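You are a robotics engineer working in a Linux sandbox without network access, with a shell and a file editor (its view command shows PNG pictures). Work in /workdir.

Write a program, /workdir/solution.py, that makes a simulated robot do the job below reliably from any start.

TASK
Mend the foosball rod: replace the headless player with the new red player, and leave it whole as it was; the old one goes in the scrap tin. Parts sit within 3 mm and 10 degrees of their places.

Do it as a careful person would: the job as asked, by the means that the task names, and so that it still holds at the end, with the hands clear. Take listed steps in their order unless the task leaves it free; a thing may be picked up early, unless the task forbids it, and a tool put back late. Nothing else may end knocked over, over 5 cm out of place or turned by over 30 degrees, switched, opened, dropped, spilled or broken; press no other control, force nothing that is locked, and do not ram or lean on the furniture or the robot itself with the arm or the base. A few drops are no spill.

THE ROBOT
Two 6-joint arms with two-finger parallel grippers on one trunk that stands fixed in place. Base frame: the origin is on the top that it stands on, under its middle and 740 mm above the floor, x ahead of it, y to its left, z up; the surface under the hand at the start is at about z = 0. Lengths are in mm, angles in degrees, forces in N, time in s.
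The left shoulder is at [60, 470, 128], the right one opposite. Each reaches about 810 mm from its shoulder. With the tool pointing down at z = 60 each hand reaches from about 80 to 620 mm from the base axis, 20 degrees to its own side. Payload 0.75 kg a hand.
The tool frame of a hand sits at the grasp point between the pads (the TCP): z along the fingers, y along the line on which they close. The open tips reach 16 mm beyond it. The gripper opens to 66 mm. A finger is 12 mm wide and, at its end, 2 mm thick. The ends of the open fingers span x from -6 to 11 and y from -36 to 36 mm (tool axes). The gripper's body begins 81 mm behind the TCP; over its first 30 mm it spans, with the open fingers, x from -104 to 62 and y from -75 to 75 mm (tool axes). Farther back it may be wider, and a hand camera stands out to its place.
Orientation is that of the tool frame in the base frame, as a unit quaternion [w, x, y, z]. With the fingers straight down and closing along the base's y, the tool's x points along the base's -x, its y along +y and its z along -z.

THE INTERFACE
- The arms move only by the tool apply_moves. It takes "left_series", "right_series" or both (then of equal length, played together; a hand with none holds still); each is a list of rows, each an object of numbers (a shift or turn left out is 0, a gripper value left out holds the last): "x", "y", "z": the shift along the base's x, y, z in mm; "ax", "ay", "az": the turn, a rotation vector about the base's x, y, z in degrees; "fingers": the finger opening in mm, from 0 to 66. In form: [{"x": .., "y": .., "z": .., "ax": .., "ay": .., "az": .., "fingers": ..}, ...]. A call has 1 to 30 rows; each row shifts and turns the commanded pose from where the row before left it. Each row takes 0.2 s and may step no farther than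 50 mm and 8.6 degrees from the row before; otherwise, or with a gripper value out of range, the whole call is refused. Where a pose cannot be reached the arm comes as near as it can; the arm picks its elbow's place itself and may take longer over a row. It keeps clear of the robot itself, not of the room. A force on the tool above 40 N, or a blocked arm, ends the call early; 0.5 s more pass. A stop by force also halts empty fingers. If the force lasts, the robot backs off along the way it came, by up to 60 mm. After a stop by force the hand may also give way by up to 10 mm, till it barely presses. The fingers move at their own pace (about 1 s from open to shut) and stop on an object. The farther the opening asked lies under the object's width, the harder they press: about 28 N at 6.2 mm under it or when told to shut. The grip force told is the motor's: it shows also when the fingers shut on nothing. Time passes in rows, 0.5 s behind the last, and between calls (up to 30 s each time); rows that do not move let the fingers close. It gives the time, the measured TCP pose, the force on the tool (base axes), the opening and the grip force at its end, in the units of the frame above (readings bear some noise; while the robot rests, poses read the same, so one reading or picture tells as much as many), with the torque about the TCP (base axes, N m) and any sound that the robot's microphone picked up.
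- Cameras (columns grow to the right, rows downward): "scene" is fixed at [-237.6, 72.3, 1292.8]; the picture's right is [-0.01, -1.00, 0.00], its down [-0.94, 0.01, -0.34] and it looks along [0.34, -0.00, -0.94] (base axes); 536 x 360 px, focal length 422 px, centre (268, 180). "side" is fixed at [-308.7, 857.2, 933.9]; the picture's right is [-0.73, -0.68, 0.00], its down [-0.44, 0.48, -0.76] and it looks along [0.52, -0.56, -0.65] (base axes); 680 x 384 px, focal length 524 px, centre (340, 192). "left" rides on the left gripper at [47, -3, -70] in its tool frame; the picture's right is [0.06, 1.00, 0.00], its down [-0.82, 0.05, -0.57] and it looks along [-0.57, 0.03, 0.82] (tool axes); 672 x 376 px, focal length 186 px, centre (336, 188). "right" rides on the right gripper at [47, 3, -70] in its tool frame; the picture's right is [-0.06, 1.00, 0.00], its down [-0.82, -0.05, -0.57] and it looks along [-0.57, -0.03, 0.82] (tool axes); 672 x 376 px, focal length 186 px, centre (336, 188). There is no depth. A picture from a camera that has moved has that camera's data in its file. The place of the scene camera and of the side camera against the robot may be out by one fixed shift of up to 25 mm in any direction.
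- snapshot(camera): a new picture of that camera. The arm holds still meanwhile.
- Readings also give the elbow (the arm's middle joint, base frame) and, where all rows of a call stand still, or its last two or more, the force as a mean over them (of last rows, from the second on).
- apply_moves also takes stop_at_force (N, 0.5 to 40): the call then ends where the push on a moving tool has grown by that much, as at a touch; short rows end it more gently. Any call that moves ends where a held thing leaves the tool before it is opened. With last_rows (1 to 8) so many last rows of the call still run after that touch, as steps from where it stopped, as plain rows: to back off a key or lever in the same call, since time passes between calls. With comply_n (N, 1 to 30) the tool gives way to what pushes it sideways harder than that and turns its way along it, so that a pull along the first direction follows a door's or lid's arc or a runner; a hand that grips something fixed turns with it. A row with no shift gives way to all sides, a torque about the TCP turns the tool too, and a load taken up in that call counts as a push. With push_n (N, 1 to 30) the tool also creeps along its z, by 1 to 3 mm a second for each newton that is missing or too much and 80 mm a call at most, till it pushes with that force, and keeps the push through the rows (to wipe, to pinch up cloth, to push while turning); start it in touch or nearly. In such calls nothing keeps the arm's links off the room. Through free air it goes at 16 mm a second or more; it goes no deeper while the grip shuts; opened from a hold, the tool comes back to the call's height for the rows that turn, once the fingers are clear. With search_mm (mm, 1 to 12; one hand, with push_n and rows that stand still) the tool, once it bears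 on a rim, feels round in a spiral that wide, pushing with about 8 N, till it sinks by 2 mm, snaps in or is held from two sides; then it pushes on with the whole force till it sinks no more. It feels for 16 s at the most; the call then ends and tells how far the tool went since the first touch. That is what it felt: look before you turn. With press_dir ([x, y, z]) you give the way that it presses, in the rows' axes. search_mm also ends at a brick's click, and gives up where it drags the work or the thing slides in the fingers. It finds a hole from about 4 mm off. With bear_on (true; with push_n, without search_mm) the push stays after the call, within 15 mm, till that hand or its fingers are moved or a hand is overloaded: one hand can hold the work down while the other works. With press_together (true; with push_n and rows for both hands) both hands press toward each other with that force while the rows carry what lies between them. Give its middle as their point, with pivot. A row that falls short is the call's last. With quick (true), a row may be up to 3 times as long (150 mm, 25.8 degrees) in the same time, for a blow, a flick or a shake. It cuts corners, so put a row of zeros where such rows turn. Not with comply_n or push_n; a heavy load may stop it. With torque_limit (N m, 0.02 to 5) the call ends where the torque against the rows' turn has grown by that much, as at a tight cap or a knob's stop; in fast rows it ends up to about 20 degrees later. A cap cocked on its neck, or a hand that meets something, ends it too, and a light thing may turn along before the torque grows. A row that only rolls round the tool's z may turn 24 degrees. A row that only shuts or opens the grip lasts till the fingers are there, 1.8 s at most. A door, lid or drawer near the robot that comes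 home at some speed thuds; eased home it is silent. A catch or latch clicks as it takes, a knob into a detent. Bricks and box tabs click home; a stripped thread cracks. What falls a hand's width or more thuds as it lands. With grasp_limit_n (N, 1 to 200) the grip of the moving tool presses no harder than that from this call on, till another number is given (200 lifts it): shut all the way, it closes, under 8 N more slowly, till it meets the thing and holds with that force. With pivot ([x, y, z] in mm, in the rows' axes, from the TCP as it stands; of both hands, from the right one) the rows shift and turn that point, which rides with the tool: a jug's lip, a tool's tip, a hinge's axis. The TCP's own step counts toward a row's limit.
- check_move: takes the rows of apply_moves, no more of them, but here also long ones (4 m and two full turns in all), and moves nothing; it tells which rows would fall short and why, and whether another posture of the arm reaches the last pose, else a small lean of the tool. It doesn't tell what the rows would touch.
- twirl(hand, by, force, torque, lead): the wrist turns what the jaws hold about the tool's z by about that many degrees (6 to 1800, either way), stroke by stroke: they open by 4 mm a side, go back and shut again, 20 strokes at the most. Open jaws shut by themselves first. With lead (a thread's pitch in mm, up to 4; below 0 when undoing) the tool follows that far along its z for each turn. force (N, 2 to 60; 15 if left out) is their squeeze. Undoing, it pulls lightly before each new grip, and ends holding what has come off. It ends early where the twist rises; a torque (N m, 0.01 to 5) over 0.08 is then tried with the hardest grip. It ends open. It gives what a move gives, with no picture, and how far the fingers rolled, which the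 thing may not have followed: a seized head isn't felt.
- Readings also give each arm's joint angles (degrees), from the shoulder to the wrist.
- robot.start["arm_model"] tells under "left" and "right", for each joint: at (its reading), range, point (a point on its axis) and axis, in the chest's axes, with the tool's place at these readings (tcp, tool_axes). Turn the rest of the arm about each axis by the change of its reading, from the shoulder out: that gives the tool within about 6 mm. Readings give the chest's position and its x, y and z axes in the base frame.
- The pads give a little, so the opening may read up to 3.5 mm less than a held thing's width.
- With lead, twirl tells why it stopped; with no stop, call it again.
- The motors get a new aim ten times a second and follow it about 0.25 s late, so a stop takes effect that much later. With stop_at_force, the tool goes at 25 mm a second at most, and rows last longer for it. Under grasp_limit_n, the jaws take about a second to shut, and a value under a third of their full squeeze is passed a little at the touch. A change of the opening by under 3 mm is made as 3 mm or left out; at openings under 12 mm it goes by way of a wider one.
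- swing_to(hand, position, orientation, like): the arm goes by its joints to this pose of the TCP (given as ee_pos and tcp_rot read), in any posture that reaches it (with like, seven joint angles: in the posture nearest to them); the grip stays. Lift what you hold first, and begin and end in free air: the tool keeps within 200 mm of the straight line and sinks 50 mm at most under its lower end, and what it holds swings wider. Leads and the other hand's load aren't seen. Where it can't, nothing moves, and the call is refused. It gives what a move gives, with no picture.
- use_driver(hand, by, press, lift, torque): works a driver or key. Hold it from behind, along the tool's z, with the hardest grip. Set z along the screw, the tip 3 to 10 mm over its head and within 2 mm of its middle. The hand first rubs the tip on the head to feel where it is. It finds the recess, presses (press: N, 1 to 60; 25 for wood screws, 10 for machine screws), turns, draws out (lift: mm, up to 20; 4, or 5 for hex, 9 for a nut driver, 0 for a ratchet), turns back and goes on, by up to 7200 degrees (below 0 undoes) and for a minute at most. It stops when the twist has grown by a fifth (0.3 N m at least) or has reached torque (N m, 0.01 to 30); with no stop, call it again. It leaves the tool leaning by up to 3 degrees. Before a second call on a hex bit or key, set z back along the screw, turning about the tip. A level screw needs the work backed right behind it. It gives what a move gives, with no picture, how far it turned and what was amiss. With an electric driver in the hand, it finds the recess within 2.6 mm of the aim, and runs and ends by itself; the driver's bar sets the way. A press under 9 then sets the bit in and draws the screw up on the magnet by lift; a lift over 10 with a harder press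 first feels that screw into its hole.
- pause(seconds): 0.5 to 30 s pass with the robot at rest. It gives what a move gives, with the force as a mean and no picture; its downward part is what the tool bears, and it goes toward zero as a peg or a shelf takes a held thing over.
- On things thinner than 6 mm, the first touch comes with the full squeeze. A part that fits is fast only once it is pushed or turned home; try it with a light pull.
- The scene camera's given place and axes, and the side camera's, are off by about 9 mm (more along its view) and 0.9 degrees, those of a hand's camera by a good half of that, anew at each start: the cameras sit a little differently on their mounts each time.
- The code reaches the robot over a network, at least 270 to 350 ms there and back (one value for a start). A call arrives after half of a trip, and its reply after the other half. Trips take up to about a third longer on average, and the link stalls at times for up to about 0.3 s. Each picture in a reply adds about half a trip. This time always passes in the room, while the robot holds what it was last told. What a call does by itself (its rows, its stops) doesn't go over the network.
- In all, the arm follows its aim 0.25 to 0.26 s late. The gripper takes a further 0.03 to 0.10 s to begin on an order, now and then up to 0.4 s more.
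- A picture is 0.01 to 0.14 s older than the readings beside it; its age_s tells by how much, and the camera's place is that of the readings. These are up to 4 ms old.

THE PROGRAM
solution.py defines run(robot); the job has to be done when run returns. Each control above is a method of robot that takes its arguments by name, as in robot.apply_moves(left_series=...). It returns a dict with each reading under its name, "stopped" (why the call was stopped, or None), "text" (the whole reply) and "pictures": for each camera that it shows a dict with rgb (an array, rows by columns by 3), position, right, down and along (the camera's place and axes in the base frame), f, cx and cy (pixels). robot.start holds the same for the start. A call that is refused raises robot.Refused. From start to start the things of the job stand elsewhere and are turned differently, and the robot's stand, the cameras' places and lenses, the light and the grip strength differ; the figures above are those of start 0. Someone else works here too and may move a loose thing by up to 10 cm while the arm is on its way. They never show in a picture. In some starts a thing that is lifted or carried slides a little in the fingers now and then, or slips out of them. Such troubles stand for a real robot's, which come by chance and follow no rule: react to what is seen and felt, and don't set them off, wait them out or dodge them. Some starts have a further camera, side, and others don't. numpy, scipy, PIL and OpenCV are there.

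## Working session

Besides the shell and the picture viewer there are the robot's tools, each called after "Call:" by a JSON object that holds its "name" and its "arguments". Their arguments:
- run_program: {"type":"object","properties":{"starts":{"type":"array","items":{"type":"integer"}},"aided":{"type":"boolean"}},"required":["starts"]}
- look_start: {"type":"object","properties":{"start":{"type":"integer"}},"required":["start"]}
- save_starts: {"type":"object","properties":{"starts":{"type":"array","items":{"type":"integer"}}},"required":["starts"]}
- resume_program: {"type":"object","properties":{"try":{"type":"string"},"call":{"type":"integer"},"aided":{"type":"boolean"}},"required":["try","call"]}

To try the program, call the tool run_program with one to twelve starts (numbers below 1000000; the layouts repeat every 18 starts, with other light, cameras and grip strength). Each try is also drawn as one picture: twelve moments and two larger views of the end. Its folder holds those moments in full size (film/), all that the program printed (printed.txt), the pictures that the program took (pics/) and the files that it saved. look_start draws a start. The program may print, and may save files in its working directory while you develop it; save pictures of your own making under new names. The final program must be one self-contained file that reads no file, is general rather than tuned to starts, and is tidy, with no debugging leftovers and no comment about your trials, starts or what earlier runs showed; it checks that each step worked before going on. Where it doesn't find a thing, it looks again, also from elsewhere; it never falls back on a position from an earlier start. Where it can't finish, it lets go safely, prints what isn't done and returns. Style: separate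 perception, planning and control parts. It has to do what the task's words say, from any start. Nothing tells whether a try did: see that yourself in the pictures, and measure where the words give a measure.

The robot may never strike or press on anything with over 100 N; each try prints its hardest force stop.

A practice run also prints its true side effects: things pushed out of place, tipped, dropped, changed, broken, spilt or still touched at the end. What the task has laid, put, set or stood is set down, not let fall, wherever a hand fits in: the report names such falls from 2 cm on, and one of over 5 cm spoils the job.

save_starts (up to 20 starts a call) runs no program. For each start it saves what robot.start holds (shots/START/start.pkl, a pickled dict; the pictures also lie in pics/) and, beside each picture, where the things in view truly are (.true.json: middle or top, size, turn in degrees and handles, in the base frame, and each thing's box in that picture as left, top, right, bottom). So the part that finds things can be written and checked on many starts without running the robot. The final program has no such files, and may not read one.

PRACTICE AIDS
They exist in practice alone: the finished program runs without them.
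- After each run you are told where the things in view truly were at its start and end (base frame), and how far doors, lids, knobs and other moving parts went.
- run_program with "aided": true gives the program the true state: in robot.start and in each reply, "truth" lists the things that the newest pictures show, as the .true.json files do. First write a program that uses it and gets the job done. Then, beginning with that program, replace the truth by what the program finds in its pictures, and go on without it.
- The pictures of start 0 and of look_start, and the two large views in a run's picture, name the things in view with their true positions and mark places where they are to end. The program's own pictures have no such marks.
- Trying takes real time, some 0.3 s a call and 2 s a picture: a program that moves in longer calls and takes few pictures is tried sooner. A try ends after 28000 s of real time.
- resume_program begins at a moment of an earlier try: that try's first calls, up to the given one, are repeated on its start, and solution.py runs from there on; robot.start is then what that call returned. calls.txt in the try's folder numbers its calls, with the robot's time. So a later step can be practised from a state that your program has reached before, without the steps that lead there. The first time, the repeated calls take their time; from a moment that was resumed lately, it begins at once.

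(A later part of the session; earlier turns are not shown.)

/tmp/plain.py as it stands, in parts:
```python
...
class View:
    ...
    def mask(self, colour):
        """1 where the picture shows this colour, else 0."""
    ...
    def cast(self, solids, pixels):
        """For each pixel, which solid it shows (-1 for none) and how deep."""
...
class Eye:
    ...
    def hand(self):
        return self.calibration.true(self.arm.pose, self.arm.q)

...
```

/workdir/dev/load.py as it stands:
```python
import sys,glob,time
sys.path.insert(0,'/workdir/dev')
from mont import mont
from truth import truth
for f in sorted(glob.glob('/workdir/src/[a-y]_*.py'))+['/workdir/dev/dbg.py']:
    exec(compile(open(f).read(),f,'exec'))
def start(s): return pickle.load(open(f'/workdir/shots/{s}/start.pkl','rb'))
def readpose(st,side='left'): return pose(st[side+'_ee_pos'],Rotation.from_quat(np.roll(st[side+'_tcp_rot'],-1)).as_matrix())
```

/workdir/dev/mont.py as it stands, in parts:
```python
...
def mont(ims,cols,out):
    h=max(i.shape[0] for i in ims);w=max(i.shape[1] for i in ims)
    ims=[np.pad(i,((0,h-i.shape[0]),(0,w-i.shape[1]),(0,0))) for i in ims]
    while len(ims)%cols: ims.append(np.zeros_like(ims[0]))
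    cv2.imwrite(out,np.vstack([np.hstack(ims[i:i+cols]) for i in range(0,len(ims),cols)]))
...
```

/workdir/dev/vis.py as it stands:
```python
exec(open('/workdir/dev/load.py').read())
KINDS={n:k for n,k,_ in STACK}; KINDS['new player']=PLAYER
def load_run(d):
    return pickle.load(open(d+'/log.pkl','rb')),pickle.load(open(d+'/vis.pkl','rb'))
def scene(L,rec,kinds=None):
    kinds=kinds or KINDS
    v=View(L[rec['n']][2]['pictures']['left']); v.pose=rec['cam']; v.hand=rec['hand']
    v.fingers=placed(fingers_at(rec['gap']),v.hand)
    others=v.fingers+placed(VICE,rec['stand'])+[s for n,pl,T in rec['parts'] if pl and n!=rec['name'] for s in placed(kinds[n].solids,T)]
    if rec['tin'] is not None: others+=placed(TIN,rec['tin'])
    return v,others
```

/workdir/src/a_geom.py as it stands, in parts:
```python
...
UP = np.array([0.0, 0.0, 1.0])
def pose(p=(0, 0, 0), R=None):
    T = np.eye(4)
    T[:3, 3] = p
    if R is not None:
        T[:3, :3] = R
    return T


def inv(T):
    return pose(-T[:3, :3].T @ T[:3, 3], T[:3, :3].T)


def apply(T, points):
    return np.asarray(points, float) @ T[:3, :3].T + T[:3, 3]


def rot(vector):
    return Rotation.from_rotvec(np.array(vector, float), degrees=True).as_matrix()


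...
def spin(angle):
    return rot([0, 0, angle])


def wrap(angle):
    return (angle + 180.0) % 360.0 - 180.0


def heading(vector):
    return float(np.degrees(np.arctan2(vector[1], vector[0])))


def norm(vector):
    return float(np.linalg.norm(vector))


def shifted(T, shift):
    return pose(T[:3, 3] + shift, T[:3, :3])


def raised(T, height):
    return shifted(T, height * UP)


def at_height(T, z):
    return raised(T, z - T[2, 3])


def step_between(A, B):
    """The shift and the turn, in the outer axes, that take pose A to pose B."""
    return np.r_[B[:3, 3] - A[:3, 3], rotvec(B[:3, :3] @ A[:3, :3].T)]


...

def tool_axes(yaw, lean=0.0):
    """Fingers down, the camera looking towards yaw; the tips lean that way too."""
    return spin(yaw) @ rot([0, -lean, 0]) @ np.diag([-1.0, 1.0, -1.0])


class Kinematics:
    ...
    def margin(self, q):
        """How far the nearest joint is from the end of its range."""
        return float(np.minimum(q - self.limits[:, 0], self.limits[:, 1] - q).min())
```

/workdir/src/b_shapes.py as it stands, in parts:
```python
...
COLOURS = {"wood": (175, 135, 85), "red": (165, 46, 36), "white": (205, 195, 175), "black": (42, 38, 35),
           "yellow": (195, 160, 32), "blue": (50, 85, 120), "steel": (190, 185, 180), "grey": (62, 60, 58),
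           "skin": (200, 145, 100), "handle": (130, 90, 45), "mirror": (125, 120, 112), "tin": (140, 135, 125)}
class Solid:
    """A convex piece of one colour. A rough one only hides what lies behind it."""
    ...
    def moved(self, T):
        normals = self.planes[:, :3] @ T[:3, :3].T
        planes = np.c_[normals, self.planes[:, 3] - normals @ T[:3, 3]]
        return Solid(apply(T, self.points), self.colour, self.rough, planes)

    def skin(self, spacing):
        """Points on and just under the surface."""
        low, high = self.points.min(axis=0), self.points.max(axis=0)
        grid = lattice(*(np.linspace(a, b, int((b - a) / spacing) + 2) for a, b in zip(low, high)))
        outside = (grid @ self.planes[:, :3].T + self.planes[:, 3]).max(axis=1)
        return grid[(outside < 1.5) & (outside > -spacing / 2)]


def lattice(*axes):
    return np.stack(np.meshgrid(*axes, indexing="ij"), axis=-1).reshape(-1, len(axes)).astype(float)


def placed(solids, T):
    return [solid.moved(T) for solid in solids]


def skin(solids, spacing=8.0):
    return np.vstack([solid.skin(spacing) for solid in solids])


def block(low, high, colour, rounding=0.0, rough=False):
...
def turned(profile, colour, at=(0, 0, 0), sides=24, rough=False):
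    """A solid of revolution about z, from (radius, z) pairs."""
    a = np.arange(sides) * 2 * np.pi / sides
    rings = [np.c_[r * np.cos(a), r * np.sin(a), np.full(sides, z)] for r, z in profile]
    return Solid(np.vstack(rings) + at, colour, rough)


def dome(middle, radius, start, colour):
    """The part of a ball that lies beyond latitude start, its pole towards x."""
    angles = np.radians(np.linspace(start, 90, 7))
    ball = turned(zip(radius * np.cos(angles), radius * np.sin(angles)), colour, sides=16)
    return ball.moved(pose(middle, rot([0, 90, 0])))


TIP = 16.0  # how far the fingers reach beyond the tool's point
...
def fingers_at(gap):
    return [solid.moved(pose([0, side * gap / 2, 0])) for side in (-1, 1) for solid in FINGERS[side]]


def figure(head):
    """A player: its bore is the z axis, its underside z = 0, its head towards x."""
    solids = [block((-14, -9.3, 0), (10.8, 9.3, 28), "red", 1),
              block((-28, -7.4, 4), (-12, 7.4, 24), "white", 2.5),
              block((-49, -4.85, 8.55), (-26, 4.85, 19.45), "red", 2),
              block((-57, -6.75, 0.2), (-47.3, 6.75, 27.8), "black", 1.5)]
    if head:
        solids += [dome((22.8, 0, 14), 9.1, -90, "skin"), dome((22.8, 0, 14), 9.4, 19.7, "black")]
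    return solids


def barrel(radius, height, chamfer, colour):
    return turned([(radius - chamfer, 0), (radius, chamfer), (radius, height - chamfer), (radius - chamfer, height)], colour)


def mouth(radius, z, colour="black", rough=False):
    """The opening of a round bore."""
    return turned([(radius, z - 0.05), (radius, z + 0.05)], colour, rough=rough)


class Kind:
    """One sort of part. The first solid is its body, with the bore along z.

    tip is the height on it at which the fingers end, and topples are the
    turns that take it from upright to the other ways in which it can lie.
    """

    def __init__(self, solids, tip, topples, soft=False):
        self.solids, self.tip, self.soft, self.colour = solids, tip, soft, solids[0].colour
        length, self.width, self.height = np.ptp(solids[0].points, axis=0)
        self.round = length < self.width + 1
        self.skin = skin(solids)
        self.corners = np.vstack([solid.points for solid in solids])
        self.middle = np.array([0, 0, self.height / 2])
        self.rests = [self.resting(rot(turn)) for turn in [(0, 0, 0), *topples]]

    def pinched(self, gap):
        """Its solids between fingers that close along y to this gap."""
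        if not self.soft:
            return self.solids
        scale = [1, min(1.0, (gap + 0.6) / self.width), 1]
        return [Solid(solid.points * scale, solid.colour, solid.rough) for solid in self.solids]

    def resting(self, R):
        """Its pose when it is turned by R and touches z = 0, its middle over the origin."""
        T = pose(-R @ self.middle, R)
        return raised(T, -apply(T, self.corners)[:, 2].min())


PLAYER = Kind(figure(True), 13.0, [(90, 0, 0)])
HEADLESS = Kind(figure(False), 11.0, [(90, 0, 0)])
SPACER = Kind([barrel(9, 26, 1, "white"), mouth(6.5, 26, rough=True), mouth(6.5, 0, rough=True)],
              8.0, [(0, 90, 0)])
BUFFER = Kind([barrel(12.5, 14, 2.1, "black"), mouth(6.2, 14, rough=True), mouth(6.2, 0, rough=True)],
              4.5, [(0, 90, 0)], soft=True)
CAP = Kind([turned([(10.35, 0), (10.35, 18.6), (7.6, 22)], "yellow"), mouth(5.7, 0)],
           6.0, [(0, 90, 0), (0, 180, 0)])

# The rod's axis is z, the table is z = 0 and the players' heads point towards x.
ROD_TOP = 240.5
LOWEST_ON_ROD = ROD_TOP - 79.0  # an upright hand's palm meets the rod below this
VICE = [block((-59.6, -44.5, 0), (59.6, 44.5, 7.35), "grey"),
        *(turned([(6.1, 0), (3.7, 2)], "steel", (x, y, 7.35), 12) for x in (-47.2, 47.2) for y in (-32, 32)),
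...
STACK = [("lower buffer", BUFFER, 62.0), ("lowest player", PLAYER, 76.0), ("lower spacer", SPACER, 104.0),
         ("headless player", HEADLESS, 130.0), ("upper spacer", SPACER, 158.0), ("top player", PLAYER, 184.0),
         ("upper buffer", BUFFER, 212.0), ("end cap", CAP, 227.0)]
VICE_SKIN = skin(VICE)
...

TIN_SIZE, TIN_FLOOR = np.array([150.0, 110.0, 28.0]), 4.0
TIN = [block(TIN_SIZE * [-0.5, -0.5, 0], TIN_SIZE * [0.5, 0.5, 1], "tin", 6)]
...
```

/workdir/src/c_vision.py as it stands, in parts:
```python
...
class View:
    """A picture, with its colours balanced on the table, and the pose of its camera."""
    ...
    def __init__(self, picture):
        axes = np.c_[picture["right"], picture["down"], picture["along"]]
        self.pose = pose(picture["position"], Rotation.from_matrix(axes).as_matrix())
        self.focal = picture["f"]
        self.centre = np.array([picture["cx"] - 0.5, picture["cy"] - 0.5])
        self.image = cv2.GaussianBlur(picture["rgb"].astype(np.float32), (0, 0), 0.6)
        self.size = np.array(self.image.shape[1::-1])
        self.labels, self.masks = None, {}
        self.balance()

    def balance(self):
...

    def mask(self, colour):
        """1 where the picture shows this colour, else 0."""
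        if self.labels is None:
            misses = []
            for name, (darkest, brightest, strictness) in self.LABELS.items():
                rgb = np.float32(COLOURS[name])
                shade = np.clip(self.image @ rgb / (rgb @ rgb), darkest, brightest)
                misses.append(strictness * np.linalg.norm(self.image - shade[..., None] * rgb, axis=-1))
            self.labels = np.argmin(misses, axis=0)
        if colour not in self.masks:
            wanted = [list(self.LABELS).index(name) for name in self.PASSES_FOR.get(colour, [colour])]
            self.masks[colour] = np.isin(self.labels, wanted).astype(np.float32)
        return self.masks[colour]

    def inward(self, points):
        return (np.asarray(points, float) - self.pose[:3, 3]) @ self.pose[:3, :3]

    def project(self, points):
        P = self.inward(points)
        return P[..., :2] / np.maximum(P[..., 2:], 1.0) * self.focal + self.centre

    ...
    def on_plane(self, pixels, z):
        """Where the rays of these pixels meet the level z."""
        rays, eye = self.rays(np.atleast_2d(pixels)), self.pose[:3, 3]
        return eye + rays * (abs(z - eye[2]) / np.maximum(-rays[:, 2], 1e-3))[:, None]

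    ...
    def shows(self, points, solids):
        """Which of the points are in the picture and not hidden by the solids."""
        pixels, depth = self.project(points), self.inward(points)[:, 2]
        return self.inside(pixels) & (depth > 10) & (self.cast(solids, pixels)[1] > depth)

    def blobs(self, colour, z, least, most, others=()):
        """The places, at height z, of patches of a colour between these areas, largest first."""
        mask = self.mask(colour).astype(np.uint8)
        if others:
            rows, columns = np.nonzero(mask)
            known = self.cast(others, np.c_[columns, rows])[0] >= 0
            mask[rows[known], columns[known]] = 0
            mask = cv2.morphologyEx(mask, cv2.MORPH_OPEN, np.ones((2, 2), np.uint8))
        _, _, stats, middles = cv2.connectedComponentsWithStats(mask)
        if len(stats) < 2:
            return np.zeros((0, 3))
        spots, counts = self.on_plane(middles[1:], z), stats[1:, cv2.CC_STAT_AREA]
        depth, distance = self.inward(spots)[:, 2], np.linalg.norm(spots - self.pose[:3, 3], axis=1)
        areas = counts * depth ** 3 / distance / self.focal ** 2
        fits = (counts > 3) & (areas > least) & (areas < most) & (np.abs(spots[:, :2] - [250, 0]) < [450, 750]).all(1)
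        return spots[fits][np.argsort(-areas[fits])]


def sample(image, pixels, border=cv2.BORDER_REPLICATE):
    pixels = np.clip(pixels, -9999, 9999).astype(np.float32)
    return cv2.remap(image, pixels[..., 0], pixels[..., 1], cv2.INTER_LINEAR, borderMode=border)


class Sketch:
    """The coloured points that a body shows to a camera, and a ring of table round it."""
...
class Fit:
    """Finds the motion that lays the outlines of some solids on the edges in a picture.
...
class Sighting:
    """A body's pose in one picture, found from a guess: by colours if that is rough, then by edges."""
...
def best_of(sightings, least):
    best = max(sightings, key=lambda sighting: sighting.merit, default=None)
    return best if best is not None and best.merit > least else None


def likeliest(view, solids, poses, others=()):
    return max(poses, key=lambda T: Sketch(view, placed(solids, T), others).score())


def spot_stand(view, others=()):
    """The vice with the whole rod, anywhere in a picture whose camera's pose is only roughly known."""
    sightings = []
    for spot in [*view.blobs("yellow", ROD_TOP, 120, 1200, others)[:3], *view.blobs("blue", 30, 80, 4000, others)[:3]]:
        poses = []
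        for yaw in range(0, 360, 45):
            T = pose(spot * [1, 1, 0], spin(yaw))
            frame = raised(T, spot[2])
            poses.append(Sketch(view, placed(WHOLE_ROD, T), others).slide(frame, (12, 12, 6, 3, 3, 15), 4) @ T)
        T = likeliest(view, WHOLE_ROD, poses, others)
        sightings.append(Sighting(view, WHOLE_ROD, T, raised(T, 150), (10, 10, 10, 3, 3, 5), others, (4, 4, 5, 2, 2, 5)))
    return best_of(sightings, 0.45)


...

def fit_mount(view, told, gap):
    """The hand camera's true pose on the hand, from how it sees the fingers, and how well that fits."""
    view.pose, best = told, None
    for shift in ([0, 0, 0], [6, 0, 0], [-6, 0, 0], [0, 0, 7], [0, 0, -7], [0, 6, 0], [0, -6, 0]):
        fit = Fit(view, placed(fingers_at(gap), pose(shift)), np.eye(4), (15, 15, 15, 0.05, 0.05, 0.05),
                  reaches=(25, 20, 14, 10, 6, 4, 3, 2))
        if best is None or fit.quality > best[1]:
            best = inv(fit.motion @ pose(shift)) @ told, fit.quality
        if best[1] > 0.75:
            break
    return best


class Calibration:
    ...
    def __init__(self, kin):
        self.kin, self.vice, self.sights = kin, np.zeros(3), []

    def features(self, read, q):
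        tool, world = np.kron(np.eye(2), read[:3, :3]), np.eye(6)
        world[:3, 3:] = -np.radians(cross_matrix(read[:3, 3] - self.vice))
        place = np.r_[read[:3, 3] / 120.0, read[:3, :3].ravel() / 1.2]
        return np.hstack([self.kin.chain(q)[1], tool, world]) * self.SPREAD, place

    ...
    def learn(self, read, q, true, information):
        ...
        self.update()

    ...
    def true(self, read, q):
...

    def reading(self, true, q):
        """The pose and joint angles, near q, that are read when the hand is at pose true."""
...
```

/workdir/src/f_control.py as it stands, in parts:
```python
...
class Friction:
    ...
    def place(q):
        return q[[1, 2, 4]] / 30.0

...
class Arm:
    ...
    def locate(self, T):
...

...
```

View /tmp/m.png

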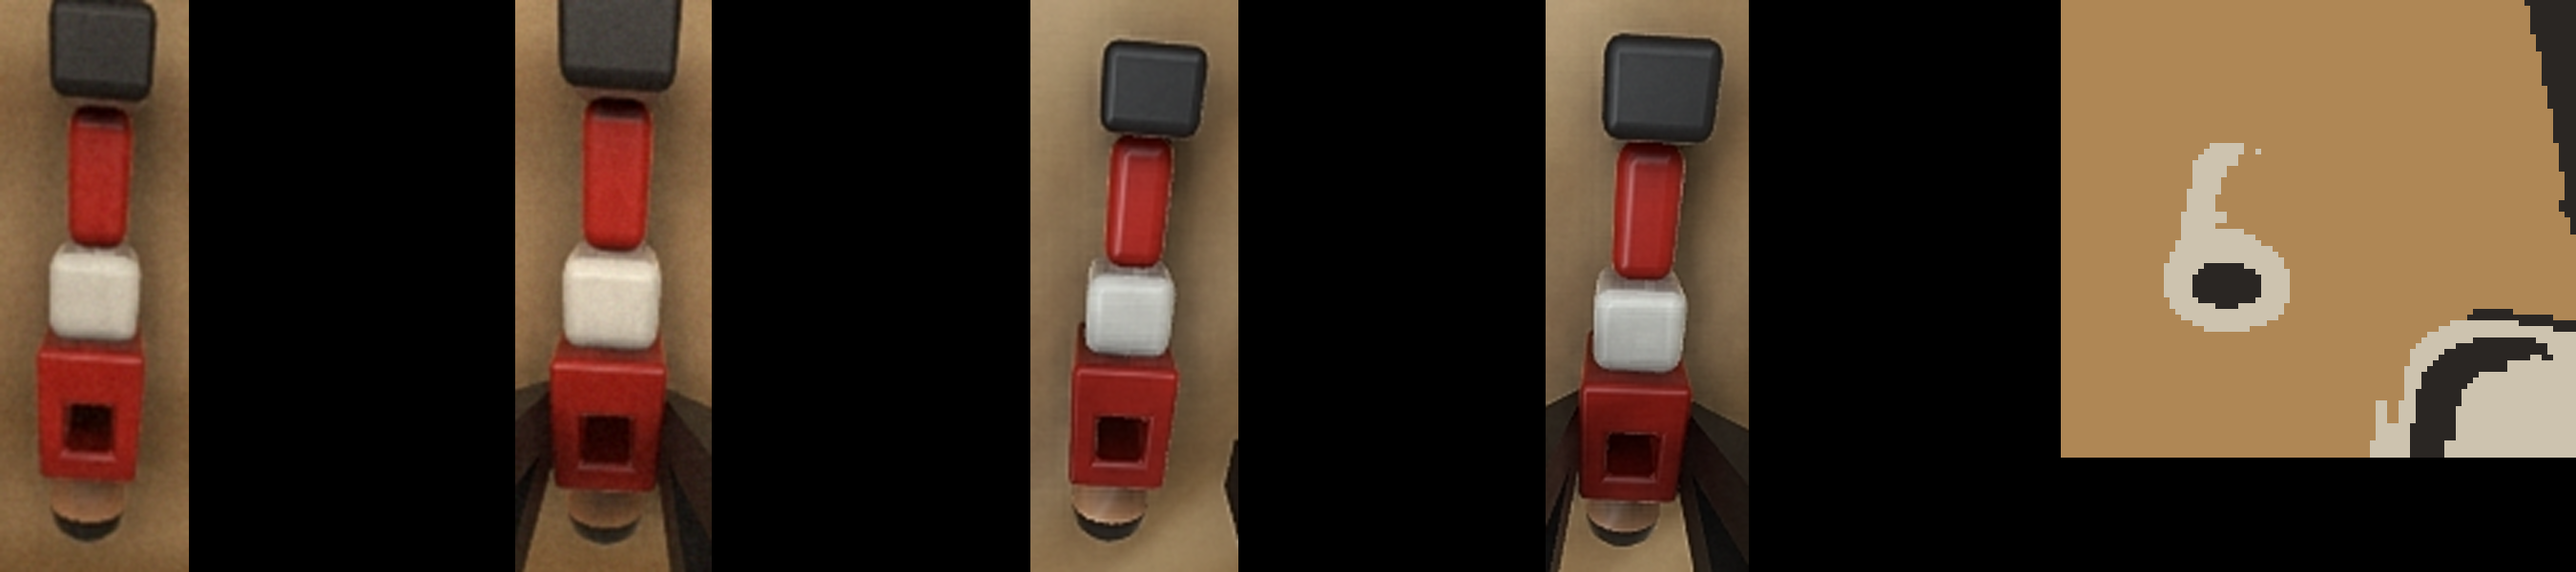

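```bash
cd /workdir; cat > dev/t22.py <<'EOF'
exec(open('/workdir/dev/vis.py').read())
def pale(v):
    r,g,b=np.moveaxis(v.image,-1,0); tint=(r-b)/(r+b+10)
    w=v.mask('wood'); local=cv2.GaussianBlur(tint*w,(0,0),14)/(cv2.GaussianBlur(w,(0,0),14)+1e-3)
    return tint/np.maximum(local,0.05)
ims=[]
for d in ('runs/010_start7','runs/010_start2','runs/012_start0','runs/012_start3','runs/012_start11','runs/012_start16'):
    L,V=load_run(d)
    for r in [r for r in V if r['what']=='see_on_table' or r['name']=='headless player'][::3]:
        v,o=scene(L,r); T=[T for n,pl,T in r['parts'] if n=='upper spacer' and pl=='table']
        if not T: continue
        P=pale(v); px=lattice(range(672),range(376))
        sol=placed(SPACER.solids,T[0]); who,dep=v.cast(sol,px); oth=[s for s in o if s.colour!='white' or s.radius>20]
        body=(who==0); 
        if body.sum()<30: continue
        idx=px[body].astype(int); vis=v.cast(v.fingers,px[body])[0]<0
        if vis.sum()<30: continue
        vals=P[idx[vis,1],idx[vis,0]]; wl=v.mask('white')[idx[vis,1],idx[vis,0]].mean()
        wood=P[cv2.erode(v.mask('wood'),np.ones((5,5)))>0]
        print(d[-7:],r['n'],vis.sum(),'white',round(wl,2),'spacer',np.percentile(vals,[25,50,75,90]),'wood',np.percentile(wood,[.1,1,5]))
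L,V=load_run('runs/012_start11')
for r in (V[-1],V[20],V[3]):
    v,o=scene(L,r); P=pale(v); im=np.clip(v.image,0,255).astype(np.uint8)[:,:,::-1].copy(); im[(P<.78)&(v.mask('wood')>0)]=(0,255,0); im[v.mask('white')>0]=(255,0,0); ims.append(im)
mont(ims,2,'/tmp/m.png')
EOF
python3 dev/t22.py
```

```text
_start7 75 473 white 0.85 spacer [0.33 0.47 0.61 0.71] wood [0.83 0.9  0.93]
_start7 82 237 white 0.08 spacer [0.34 0.64 1.04 1.53] wood [0.8  0.86 0.9 ]
_start7 119 693 white 0.88 spacer [0.33 0.52 0.62 0.7 ] wood [0.84 0.9  0.93]
_start2 75 549 white 0.82 spacer [0.39 0.5  0.63 0.72] wood [0.85 0.91 0.94]
_start2 119 869 white 0.88 spacer [0.39 0.6  0.66 0.7 ] wood [0.88 0.92 0.94]
_start0 73 530 white 0.85 spacer [0.39 0.55 0.66 0.73] wood [0.83 0.91 0.94]
_start3 75 523 white 0.91 spacer [0.34 0.55 0.6  0.7 ] wood [0.84 0.89 0.93]
_start3 117 744 white 0.94 spacer [0.35 0.53 0.57 0.66] wood [0.85 0.91 0.94]
start11 74 555 white 0.9 spacer [0.35 0.52 0.63 0.7 ] wood [0.85 0.9  0.93]
start11 81 253 white 0.0 spacer [0.34 0.37 0.46 0.52] wood [0.81 0.87 0.91]
start11 94 222 white 0.67 spacer [-0.1   0.48  0.65  0.82] wood [0.86 0.91 0.94]
start11 134 579 white 0.0 spacer [0.98 0.99 1.01 1.02] wood [0.83 0.9  0.93]
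```

View /tmp/m.png

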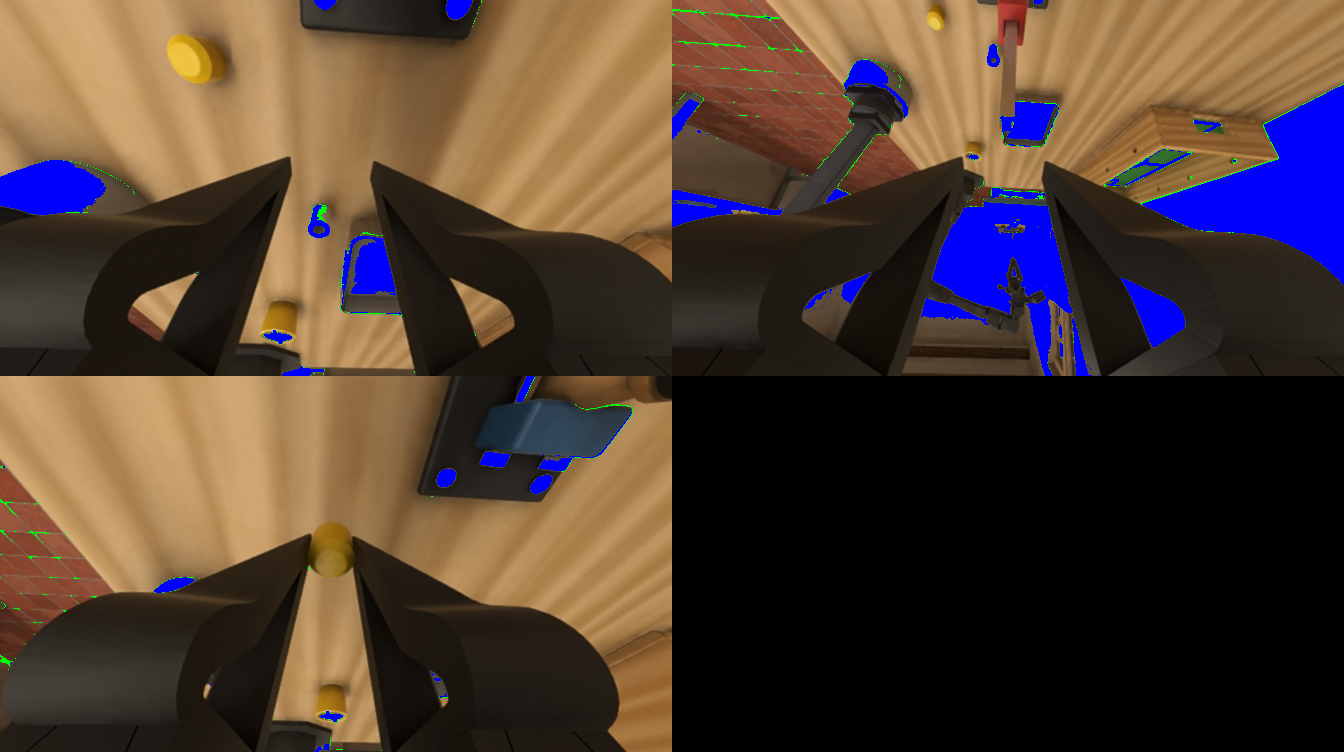

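```bash
cd /workdir; rm -rf src_v1; cp -r src src_v1; python3 - <<'EOF'
def sub(f,a,b):
    s=open(f).read(); assert s.count(a)==1,(f,a,s.count(a)); open(f,'w').write(s.replace(a,b))
f='src/a_geom.py'
sub(f,'''def wrap(angle):''','''def turn_between(a, b):
    """The shortest turn, as a rotation vector, from one direction to another."""
    axis = np.cross(a, b)
    return np.degrees(np.arctan2(norm(axis), np.dot(a, b))) * axis / max(norm(axis), 1e-12)


def wrap(angle):''')
sub(f,'''def at_height(''','''def backed(T, height):
    """The tool's pose after it has drawn back along its fingers, till it is so much higher."""
    return shifted(T, T[:3, 2] * height / T[2, 2])


def at_height(''')
sub(f,'''def step_between(''','''def apart(a, b):
    """The distance between two points, seen from above."""
    return norm(a[:2] - b[:2])


def step_between(''')
sub(f,'''def tool_axes(yaw, lean=0.0):
    """Fingers down, the camera looking towards yaw; the tips lean that way too."""
    return spin(yaw) @ rot([0, -lean, 0]) @ np.diag([-1.0, 1.0, -1.0])''','''def tool_axes(yaw, lean=0.0, roll=0.0):
    """Fingers down, the camera looking towards yaw; the tips lean that way, and roll to its left."""
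    return spin(yaw) @ rot([roll, -lean, 0]) @ np.diag([-1.0, 1.0, -1.0])''')

f='src/b_shapes.py'
sub(f,'''def barrel(radius, height, chamfer, colour):
    return turned([(radius - chamfer, 0), (radius, chamfer), (radius, height - chamfer), (radius - chamfer, height)], colour)
''','''def tube(radius, height, chamfer, bore, colour):
    profile = [(radius - chamfer, 0), (radius, chamfer), (radius, height - chamfer), (radius - chamfer, height)]
    return [turned(profile, colour), mouth(bore, height, rough=True), mouth(bore, 0, rough=True)]
''')
sub(f,'''def figure(head):''','''HEAD = np.array([22.8, 0, 14])


def figure(head):''')
sub(f,'''dome((22.8, 0, 14), 9.1, -90, "skin"), dome((22.8, 0, 14), 9.4, 19.7, "black")''','''dome(HEAD, 9.1, -90, "skin"), dome(HEAD, 9.4, 19.7, "black")''')
s=open(f).read()
i=s.index('class Kind:'); j=s.index("# The rod's axis is z")
s=s[:i]+'''class Kind:
    """One sort of part. The first solid is its body, with the bore along z.

    tip is the height on it at which the fingers end, and topples are the
    turns that take it from upright to the other ways in which it can lie.
    """

    def __init__(self, solids, tip, topples, soft=False):
        self.solids, self.tip, self.soft, self.colour = solids, tip, soft, solids[0].colour
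        length, self.width, self.height = np.ptp(solids[0].points, axis=0)
        self.round, self.reversible = length < self.width + 1, len(topples) == 1
        self.skin = skin(solids)
        self.corners = np.vstack([solid.points for solid in solids])
        self.box = np.array([self.corners.min(axis=0), self.corners.max(axis=0)])
        self.middle = np.array([0, 0, self.height / 2])
        self.rests = [rot(turn) for turn in [(0, 0, 0), *topples]]

    def pinched(self, gap):
        """Its solids between fingers that close along y to this gap."""
        if not self.soft:
            return self.solids
        scale = [1, min(1.0, (gap + 0.6) / self.width), 1]
        return [Solid(solid.points * scale, solid.colour, solid.rough) for solid in self.solids]

    def resting(self, spot, R):
        """Its pose when it is turned by R and touches the level of spot, its middle over that."""
        T = pose(spot - R @ self.middle, R)
        return raised(T, spot[2] - apply(T, self.corners)[:, 2].min())


PLAYER = Kind(figure(True), 13.0, [(90, 0, 0)])
HEADLESS = Kind(figure(False), 12.0, [(90, 0, 0)])
SPACER = Kind(tube(9, 26, 1, 6.5, "white"), 8.0, [(0, 90, 0)])
BUFFER = Kind(tube(12.5, 14, 2.1, 6.2, "black"), 4.5, [(0, 90, 0)], soft=True)
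CAP = Kind([turned([(10.35, 0), (10.35, 18.6), (7.6, 22)], "yellow"), mouth(5.7, 0)],
           6.0, [(0, 90, 0), (0, 180, 0)])

'''+s[j:]
open(f,'w').write(s)
sub(f,'''ROD_TOP = 240.5
LOWEST_ON_ROD = ROD_TOP - 79.0  # an upright hand's palm meets the rod below this
VICE = [block((-59.6, -44.5, 0), (59.6, 44.5, 7.35), "grey"),''','''ROD_TOP = 240.5
PLATE = np.array([59.6, 44.5, 7.35])
VICE = [block(PLATE * [-1, -1, 0], PLATE, "grey"),''')
s=open(f).read()
i=s.index('TIN_SIZE, TIN_FLOOR')
s=s[:i]+'''TIN = np.array([75.0, 55.0, 28.0])  # its upper corner
TIN_FLOOR = 4.0
TIN_OUTSIDE = [block(TIN * [-1, -1, 0], TIN, "tin", 6)]
TIN_SHEETS = [block(low, high, "tin", rough=True).moved(pose(R=spin(yaw))) for yaw in (0, 180) for low, high in (
    ((72, -55, 0), TIN), ((-75, 52, 0), TIN), ((0, -55, 0), (75, 55, TIN_FLOOR - 1)))]
TIN_RIM = lattice(np.linspace(-75, 75, 19), np.linspace(-55, 55, 15), (12, 28))
TIN_RIM = TIN_RIM[(np.abs(TIN_RIM[:, :2]) == TIN[:2]).any(axis=1)]

# The robot's mast and the bases of its arms, with a margin.
TRUNK = [turned([(radius, 0), (radius, height)], "tin", (x, y, 0), 12, rough=True) for x, y, radius, height in (
    (0, 0, 62, 100), (0, 0, 35, 400), (60, 470, 105, 22), (60, 470, 62, 150), (60, -470, 105, 22), (60, -470, 62, 150))]
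'''
open(f,'w').write(s)

f='src/c_vision.py'
sub(f,'''    def mask(self, colour):
        """1 where the picture shows this colour, else 0."""
        if self.labels is None:
            misses = []
            for name, (darkest, brightest, strictness) in self.LABELS.items():
                rgb = np.float32(COLOURS[name])
                shade = np.clip(self.image @ rgb / (rgb @ rgb), darkest, brightest)
                misses.append(strictness * np.linalg.norm(self.image - shade[..., None] * rgb, axis=-1))
            self.labels = np.argmin(misses, axis=0)
''','''    def label(self):
        """Gives each pixel its nearest colour. White in the shade is only paler than the wood round it."""
        misses, names = [], list(self.LABELS)
        for name, (darkest, brightest, strictness) in self.LABELS.items():
            rgb = np.float32(COLOURS[name])
            shade = np.clip(self.image @ rgb / (rgb @ rgb), darkest, brightest)
            misses.append(strictness * np.linalg.norm(self.image - shade[..., None] * rgb, axis=-1))
        labels = np.argmin(misses, axis=0)
        red, _, blue = np.moveaxis(self.image, -1, 0)
        tint, wood = (red - blue) / (red + blue + 10), np.float32(labels == names.index("wood"))
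        usual = cv2.GaussianBlur(tint * wood, (0, 0), 14) / (cv2.GaussianBlur(wood, (0, 0), 14) + 1e-3)
        pale = (wood > 0) & (tint < 0.78 * usual) | (labels == names.index("white"))
        pale = cv2.morphologyEx(np.uint8(pale), cv2.MORPH_OPEN, np.ones((3, 3), np.uint8))
        return np.where(pale, names.index("white"), labels)

    def mask(self, colour):
        """1 where the picture shows this colour, else 0."""
        if self.labels is None:
            self.labels = self.label()
''')
sub(f,'''            rows, columns = np.nonzero(mask)
            known = self.cast(others, np.c_[columns, rows])[0] >= 0
''','''            rows, columns = np.nonzero(mask)
            pixels = np.c_[columns, rows]
            who, depth = self.cast(others, pixels)
            alike = [colour in self.PASSES_FOR.get(solid.colour, [solid.colour]) for solid in others]
            known = np.array([*alike, False])[who] | (depth < self.inward(self.on_plane(pixels, z))[:, 2])
''')
s=open(f).read()
i=s.index('def spot_stand('); j=s.index('def fit_mount(')
s=s[:i]+'''def spot_stand(view, solids, yaws=range(0, 360, 45), others=()):
    """The vice with the rod, anywhere in a picture whose camera's pose is only roughly known."""
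    caps, jaws = view.blobs("yellow", ROD_TOP, 120, 1200, others), view.blobs("blue", 30, 80, 4000, others)
    sightings = []
    for spot in [*caps[:3], *jaws[:3]]:
        poses = []
        for yaw in yaws:
            T = pose(spot * [1, 1, 0], spin(yaw))
            poses.append(Sketch(view, placed(solids, T), others).slide(raised(T, spot[2]), (12, 12, 6, 3, 3, 15), 4) @ T)
        T = likeliest(view, solids, poses, others)
        sightings.append(Sighting(view, solids, T, raised(T, 150), (10, 10, 10, 3, 3, 5), others, (4, 4, 5, 2, 2, 5)))
    return best_of(sightings, 0.45)


def spot_tin(view, others=(), last=None):
    poses = [] if last is None else [last]
    for spot in view.blobs("white", 15, 3000, 22000, others)[:4]:
        turns = [pose(spot * [1, 1, 0], spin(yaw)) for yaw in range(0, 180, 20)]
        poses.append(likeliest(view, TIN_OUTSIDE, turns, others))
    slack, spread = (8, 8, 1, 0.1, 0.1, 4), (15, 15, 1, 0.1, 0.1, 8)
    return best_of([Sighting(view, TIN_OUTSIDE, T, T, slack, others, spread) for T in poses], 0.62)


def spot_lying(view, kind, T, others, rough):
    """A part that lies loose at about pose T."""
    yaw_slack = 0.01 if kind.round and abs(T[2, 2]) > 0.7 else 8
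    slack, spread = (5, 5, 1, 0.01, 0.01, yaw_slack), (4, 4, 1, 0.01, 0.01, yaw_slack)
    return Sighting(view, kind.solids, T, pose(apply(T, kind.middle)), slack, others, spread if rough else None)


def spot_parts(view, kind, others, ground):
    """All parts of a kind that lie loose, in whatever way. ground(spot) is the point under a spot."""
    found, area = [], kind.width * kind.height
    for spot in view.blobs(kind.colour, kind.height / 2, 0.2 * area, 4 * area, others)[:8]:
        sightings = []
        for rest in kind.rests:
            yaws = [0] if kind.round and abs(rest[2, 2]) > 0.7 else range(0, 360, 20)
            poses = [kind.resting(ground(spot), spin(yaw) @ rest) for yaw in yaws]
            sightings.append(spot_lying(view, kind, likeliest(view, kind.solids, poses, others), others, True))
        sightings[0].merit += 0.02
        found.append(best_of([seen for seen in sightings if seen.quality > 0.4], 0.6))
    return [seen for seen in found if seen]


'''+s[j:]
open(f,'w').write(s)
EOF
cat > src/d_world.py <<'EOF'


class Part:
    """One part. place is "rod", "loose" or "hand", or None while it is lost."""

    def __init__(self, name, kind, T, place):
        self.name, self.kind, self.pose, self.place = name, kind, T, place
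        self.in_hand = None  # its pose in the tool's frame
        self.sure = False  # whether it has been seen from close by where it lies
        self.mirages = []  # spots at which something else looked like it
        self.failed_grips = 0

    def solids(self):
        return placed(self.kind.solids, self.pose)

    def middle(self):
        return apply(self.pose, self.kind.middle)

    def heights(self):
        """The heights of its lowest and its highest point."""
        z = apply(self.pose, self.kind.corners)[:, 2]
        return z.min(), z.max()


class Bench:
    """What is known of the things on the table."""

    CELL, CORNER, SHAPE = 10.0, np.array([-200.0, -800.0]), (95, 161)

    def __init__(self, stand):
        self.stand, self.tin = stand, None
        self.stack = [Part(name, kind, raised(stand, seat), "rod") for name, kind, seat in STACK]
        self.new = Part("new player", PLAYER, stand, None)
        self.cells = lattice(*map(range, self.SHAPE), [0]) * self.CELL + [*self.CORNER, 0]
        self.bare, self.tall = np.zeros(self.SHAPE, bool), np.zeros((0, 3))
        self.taken = []  # spots that turned out not to be bare

    def move_stand(self, stand):
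        self.stand = stand
        for part, (_, _, seat) in zip(self.stack, STACK):
            part.pose = raised(stand, seat)

    def parts(self, *places, but=None):
        return [part for part in [*self.stack, self.new] if part.place in places and part is not but]

    def solids(self, *places, but=None):
        return [solid for part in self.parts(*places, but=but) for solid in part.solids()]

    def held(self):
        return next(iter(self.parts("hand")), None)

    def rod(self, but=None):
        return placed(VICE, self.stand) + self.solids("rod", but=but)

    def from_rod(self, point):
        return apart(point, self.stand[:3, 3])

    def next_seat(self, but=None):
        """The height at which the next part sits on the rod."""
        return STACK[len(self.parts("rod", but=but))][2]

    def in_tin(self, spot):
        return self.tin is not None and (np.abs(apply(inv(self.tin), spot)) < TIN)[:2].all()

    def ground(self, spot):
        """The point on the table, the tin's floor or the vice's plate under a spot."""
        on_plate = (np.abs(apply(inv(self.stand), spot)) < PLATE)[:2].all()
        return np.r_[spot[:2], TIN_FLOOR if self.in_tin(spot) else PLATE[2] if on_plate else 0.0]

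    def obstacles(self, but=None):
        points = [apply(self.stand, VICE_SKIN), self.tall]
        points += [apply(part.pose, part.kind.skin) for part in self.parts("rod", "loose", but=but)]
        return np.vstack(points + ([] if self.tin is None else [apply(self.tin, TIN_RIM)]))

    def chart(self, views):
        """Notes where the table is bare, and takes large pale things on it for tall ones."""
        pale = np.zeros(self.SHAPE, bool)
        for view in views:
            near = np.linalg.norm(self.cells - view.pose[:3, 3], axis=1) < 800
            shown = (near & view.shows(self.cells, view.fingers + self.rod())).reshape(self.SHAPE)
            pixels = view.project(self.cells).reshape(*self.SHAPE, 2)
            self.bare |= shown & (sample(view.mask("wood"), pixels) > 0.9)
            pale |= shown & (sample(view.mask("white"), pixels) > 0.5)
        known = [np.linalg.norm(self.cells - spot, axis=1) < 130 for spot in (self.tin[:3, 3], np.zeros(3))]
        tall = np.uint8(pale & ~self.bare & ~np.any(known, axis=0).reshape(self.SHAPE))
        tall = cv2.morphologyEx(tall, cv2.MORPH_CLOSE, np.ones((3, 3), np.uint8))
        tall = cv2.morphologyEx(tall, cv2.MORPH_OPEN, np.ones((6, 6), np.uint8))
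        edge = self.cells[(tall > cv2.erode(tall, np.ones((3, 3), np.uint8))).ravel()][::3]
        self.tall = (edge[:, None] + np.arange(10, 280, 30)[:, None] * UP).reshape(-1, 3)

    def bare_share(self, spot, radius):
        return self.bare.ravel()[np.linalg.norm(self.cells[:, :2] - spot[:2], axis=1) < radius].mean()


class Eye:
    """Keeps the bench and a hand's true pose up to date with that hand's camera."""

    def __init__(self, robot, arm, calibration, bench):
        self.robot, self.arm, self.calibration, self.bench = robot, arm, calibration, bench
        self.first = View(robot.start["pictures"][arm.side])
        self.told = inv(arm.pose) @ self.first.pose
        self.mount, self.mount_quality = fit_mount(self.first, self.told, arm.gap)
        self.first.reading = arm.pose, arm.q, arm.gap

    def snapshot(self):
        view = View(self.robot.snapshot(camera=self.arm.side)["pictures"][self.arm.side])
        self.arm.locate(view.pose @ inv(self.told))
        view.reading = self.arm.pose, self.arm.q, self.arm.gap
        if self.mount_quality < 0.75 and self.arm.gap > 60:
            self.mount, self.mount_quality = fit_mount(view, self.told, self.arm.gap)
        return self.place_camera(view)

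    def place_camera(self, view):
        read, q, gap = view.reading
        view.hand = self.calibration.true(read, q)
        view.pose, view.fingers = view.hand @ self.mount, placed(fingers_at(gap), view.hand)
        for part in self.bench.parts("hand"):
            part.pose = view.hand @ part.in_hand
        return view

    def around(self, view, but=None):
        """The known solids in a picture, besides the stand and the tin."""
        return view.fingers + TRUNK + self.bench.solids("hand", "loose", but=but)

    def known(self, view, but=None):
        """All known solids in a picture."""
        tin = [] if self.bench.tin is None else placed(TIN_SHEETS, self.bench.tin)
        return self.around(view, but) + self.bench.rod(but) + tin

    def look(self, rough=False):
        view = self.snapshot()
        view.anchored = self.anchor(view, rough) or not rough and self.anchor(view, True)
        return view

    def anchor(self, view, rough):
        """Learns the hand's true pose from how the picture shows the vice and the rod."""
        rod, others, frame = self.bench.rod(), self.around(view), pose(view.hand[:3, 3])
        if not view.shows(apply(self.bench.stand, [[0, 0, 7.5], [0, 0, 90]]), view.fingers).any():
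            return False
        slide = Sketch(view, rod, others).slide(frame, (5, 5, 4, 3, 3, 3), 8) if rough else np.eye(4)
        slack = (8, 8, 6, 3, 3, 3) if rough else (3, 3, 3, 1, 1, 1)
        fit = Fit(view, placed(rod, slide), slide @ frame, slack, others, (8, 6, 4, 3, 2, 2))
        if fit.quality < (0.7 if rough else 0.6) or fit.count < 80:
            return False
        self.calibration.learn(*view.reading[:2], inv(fit.motion @ slide) @ view.hand, fit.information)
        self.place_camera(view)
        return True

    def meet_stand(self, view, first):
        """Starts the calibration on the stand, if the picture shows it. The first eye says where that is."""
        bench = self.bench
        yaws = range(0, 360, 45) if first else heading(bench.stand[:3, 0]) + np.array([0, 15, -15])
        seen = spot_stand(view, placed(bench.rod(), inv(bench.stand)), yaws, view.fingers)
        if seen is None or seen.quality < 0.6:
            return False
        if first:
            bench.move_stand(pose(apply(seen.pose, ROD_TOP * UP) * [1, 1, 0], spin(heading(seen.pose[:3, 0]))))
        self.calibration.restart(bench.stand[:3, 3])
        self.calibration.learn(*view.reading[:2], bench.stand @ inv(seen.pose) @ view.hand, 0.3 * np.eye(6))
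        if not self.anchor(self.place_camera(view), False):
            self.calibration.restart(bench.stand[:3, 3])
        return bool(self.calibration.sights)

    def see_held(self, view, part, just_taken=False):
        """Measures how a part sits in the fingers, in which it may have slid."""
        kind, others, guess = part.kind, self.known(view, part), view.hand @ part.in_hand
        solids, twist = kind.pinched(self.arm.gap), 0.01 if kind.round else 0.7
        frame = pose(apply(view.hand, (TIP - 4) * UP), view.hand[:3, :3])
        slack = (1.2, 0.7, 0.7, 0.2, 0.4, twist) if just_taken else (1.0, 0.7, 1.2, 0.2, 1.2, twist)
        seen = Sighting(view, solids, guess, frame, slack, others)
        for slide in (4, 9):
            if seen.quality < 0.7:
                spread = (slide, 0.5, slide, 0.1, 2.5 * slide, 0.1)
                again = Sighting(view, solids, guess, frame, (3, 0.7, 3, 0.5, 5, twist), others, spread)
                seen = again if again.merit > seen.merit + 0.08 else seen
        if seen.quality < 0.35:
            return False
        part.pose, part.in_hand = seen.pose, inv(view.hand) @ seen.pose
        return True

    def see_on_rod(self, view, part, heights):
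        """Looks for a part on the rod at about these heights."""
        others, kind = self.known(view, part), part.kind
        guess = likeliest(view, kind.solids, [raised(self.bench.stand, z) for z in heights], others)
        slack = (0.7, 0.7, 2, 0.3, 0.3, 0.01 if kind.round else 4)
        seen = Sighting(view, kind.solids, guess, guess, slack, others)
        if seen.quality < 0.45 or seen.body < 0.7:
            return False
        part.pose, part.place = seen.pose, "rod"
        return True

    def see_topmost(self, view, part):
        """Looks for a part on the rod, above the others."""
        return self.see_on_rod(view, part, np.arange(self.bench.next_seat(part), ROD_TOP - 4, 6))

    def see_in_place(self, view, part):
        """Looks for a loose part where it was."""
        others = self.known(view, part)
        for rough in (False, True):
            seen = spot_lying(view, part.kind, part.pose, others, rough)
            if seen.merit > 0.72:
                part.pose = seen.pose
                return True
        return False

    def see_anywhere(self, views, part):
        """Looks for a loose part all over these pictures, preferring what is near its last place."""
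        def middle(seen):
            return apply(seen.pose, part.kind.middle)

        sightings = [seen for view in views
                     for seen in spot_parts(view, part.kind, self.known(view, part), self.bench.ground)
                     if all(apart(middle(seen), mirage) > 15 for mirage in part.mirages)]
        if sightings:
            part.pose = max(sightings, key=lambda seen: seen.merit - apart(middle(seen), part.middle()) / 2000).pose
            part.place, part.sure, part.failed_grips = "loose", False, 0
        return bool(sightings)

    def sees_bare(self, view, T, kind):
        """Whether the table is bare under and round a part at pose T, as far as the picture shows."""
        middle, radius = apply(T, kind.corners.mean(axis=0)) * [1, 1, 0], 22 if kind.round else 58
        points = middle + lattice(*[np.arange(-radius, radius, 3)] * 2, [0])
        outside = np.abs(apply(inv(T), points) - kind.box.mean(axis=0)) - np.ptp(kind.box, axis=0) / 2
        points = points[(outside.max(axis=1) < 10) & view.shows(points, self.known(view))]
        return len(points) < 10 or sample(view.mask("wood"), view.project(points)[None]).mean() > 0.8

    def see_tin(self, views):
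        sightings = [spot_tin(view, self.around(view) + self.bench.rod(), self.bench.tin) for view in views]
        seen = best_of(filter(None, sightings), 0.66)
        if seen:
            self.bench.tin = seen.pose
        return seen is not None

    def hints(self, spot):
        """Rough places at which the fixed cameras show what spot(view, others) looks for."""
        bench, places = self.bench, []
        for camera in ("scene", "side"):
            if camera in self.robot.start["pictures"]:
                view = View(self.robot.snapshot(camera=camera)["pictures"][camera])
                stand = spot_stand(view, placed(bench.rod(), inv(bench.stand)), [heading(bench.stand[:3, 0])])
                if stand and apart(stand.pose[:3, 3], bench.stand[:3, 3]) < 80:
                    view.pose = shifted(view.pose, (bench.stand[:3, 3] - stand.pose[:3, 3]) * [1, 1, 0])
                others = TRUNK + bench.rod() + bench.solids("loose")
                places += [seen.pose[:3, 3] for seen in spot(view, others) if seen]
        return places
EOF
python3 - <<'EOF'
def sub(f,a,b):
    s=open(f).read(); assert s.count(a)==1,(f,a,s.count(a)); open(f,'w').write(s.replace(a,b))
f='/workdir/src/c_vision.py'
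sub(f,'''    def features(self, read, q):''','''    def restart(self, vice):
        self.vice, self.sights = vice, []

    def features(self, read, q):''')
sub(f,'''        self.kin, self.vice, self.sights = kin, np.zeros(3), []
''','''        self.kin, self.vice, self.sights = kin, np.zeros(3), []
        self.basis = self.places = self.weights = None
''')
sub(f,'''        self.labels, self.masks = None, {}
''','''        self.labels, self.masks = None, {}
        self.reading = self.hand = self.fingers = self.anchored = None  # for a hand's camera
''')
EOF
```

```text
(no output)
```

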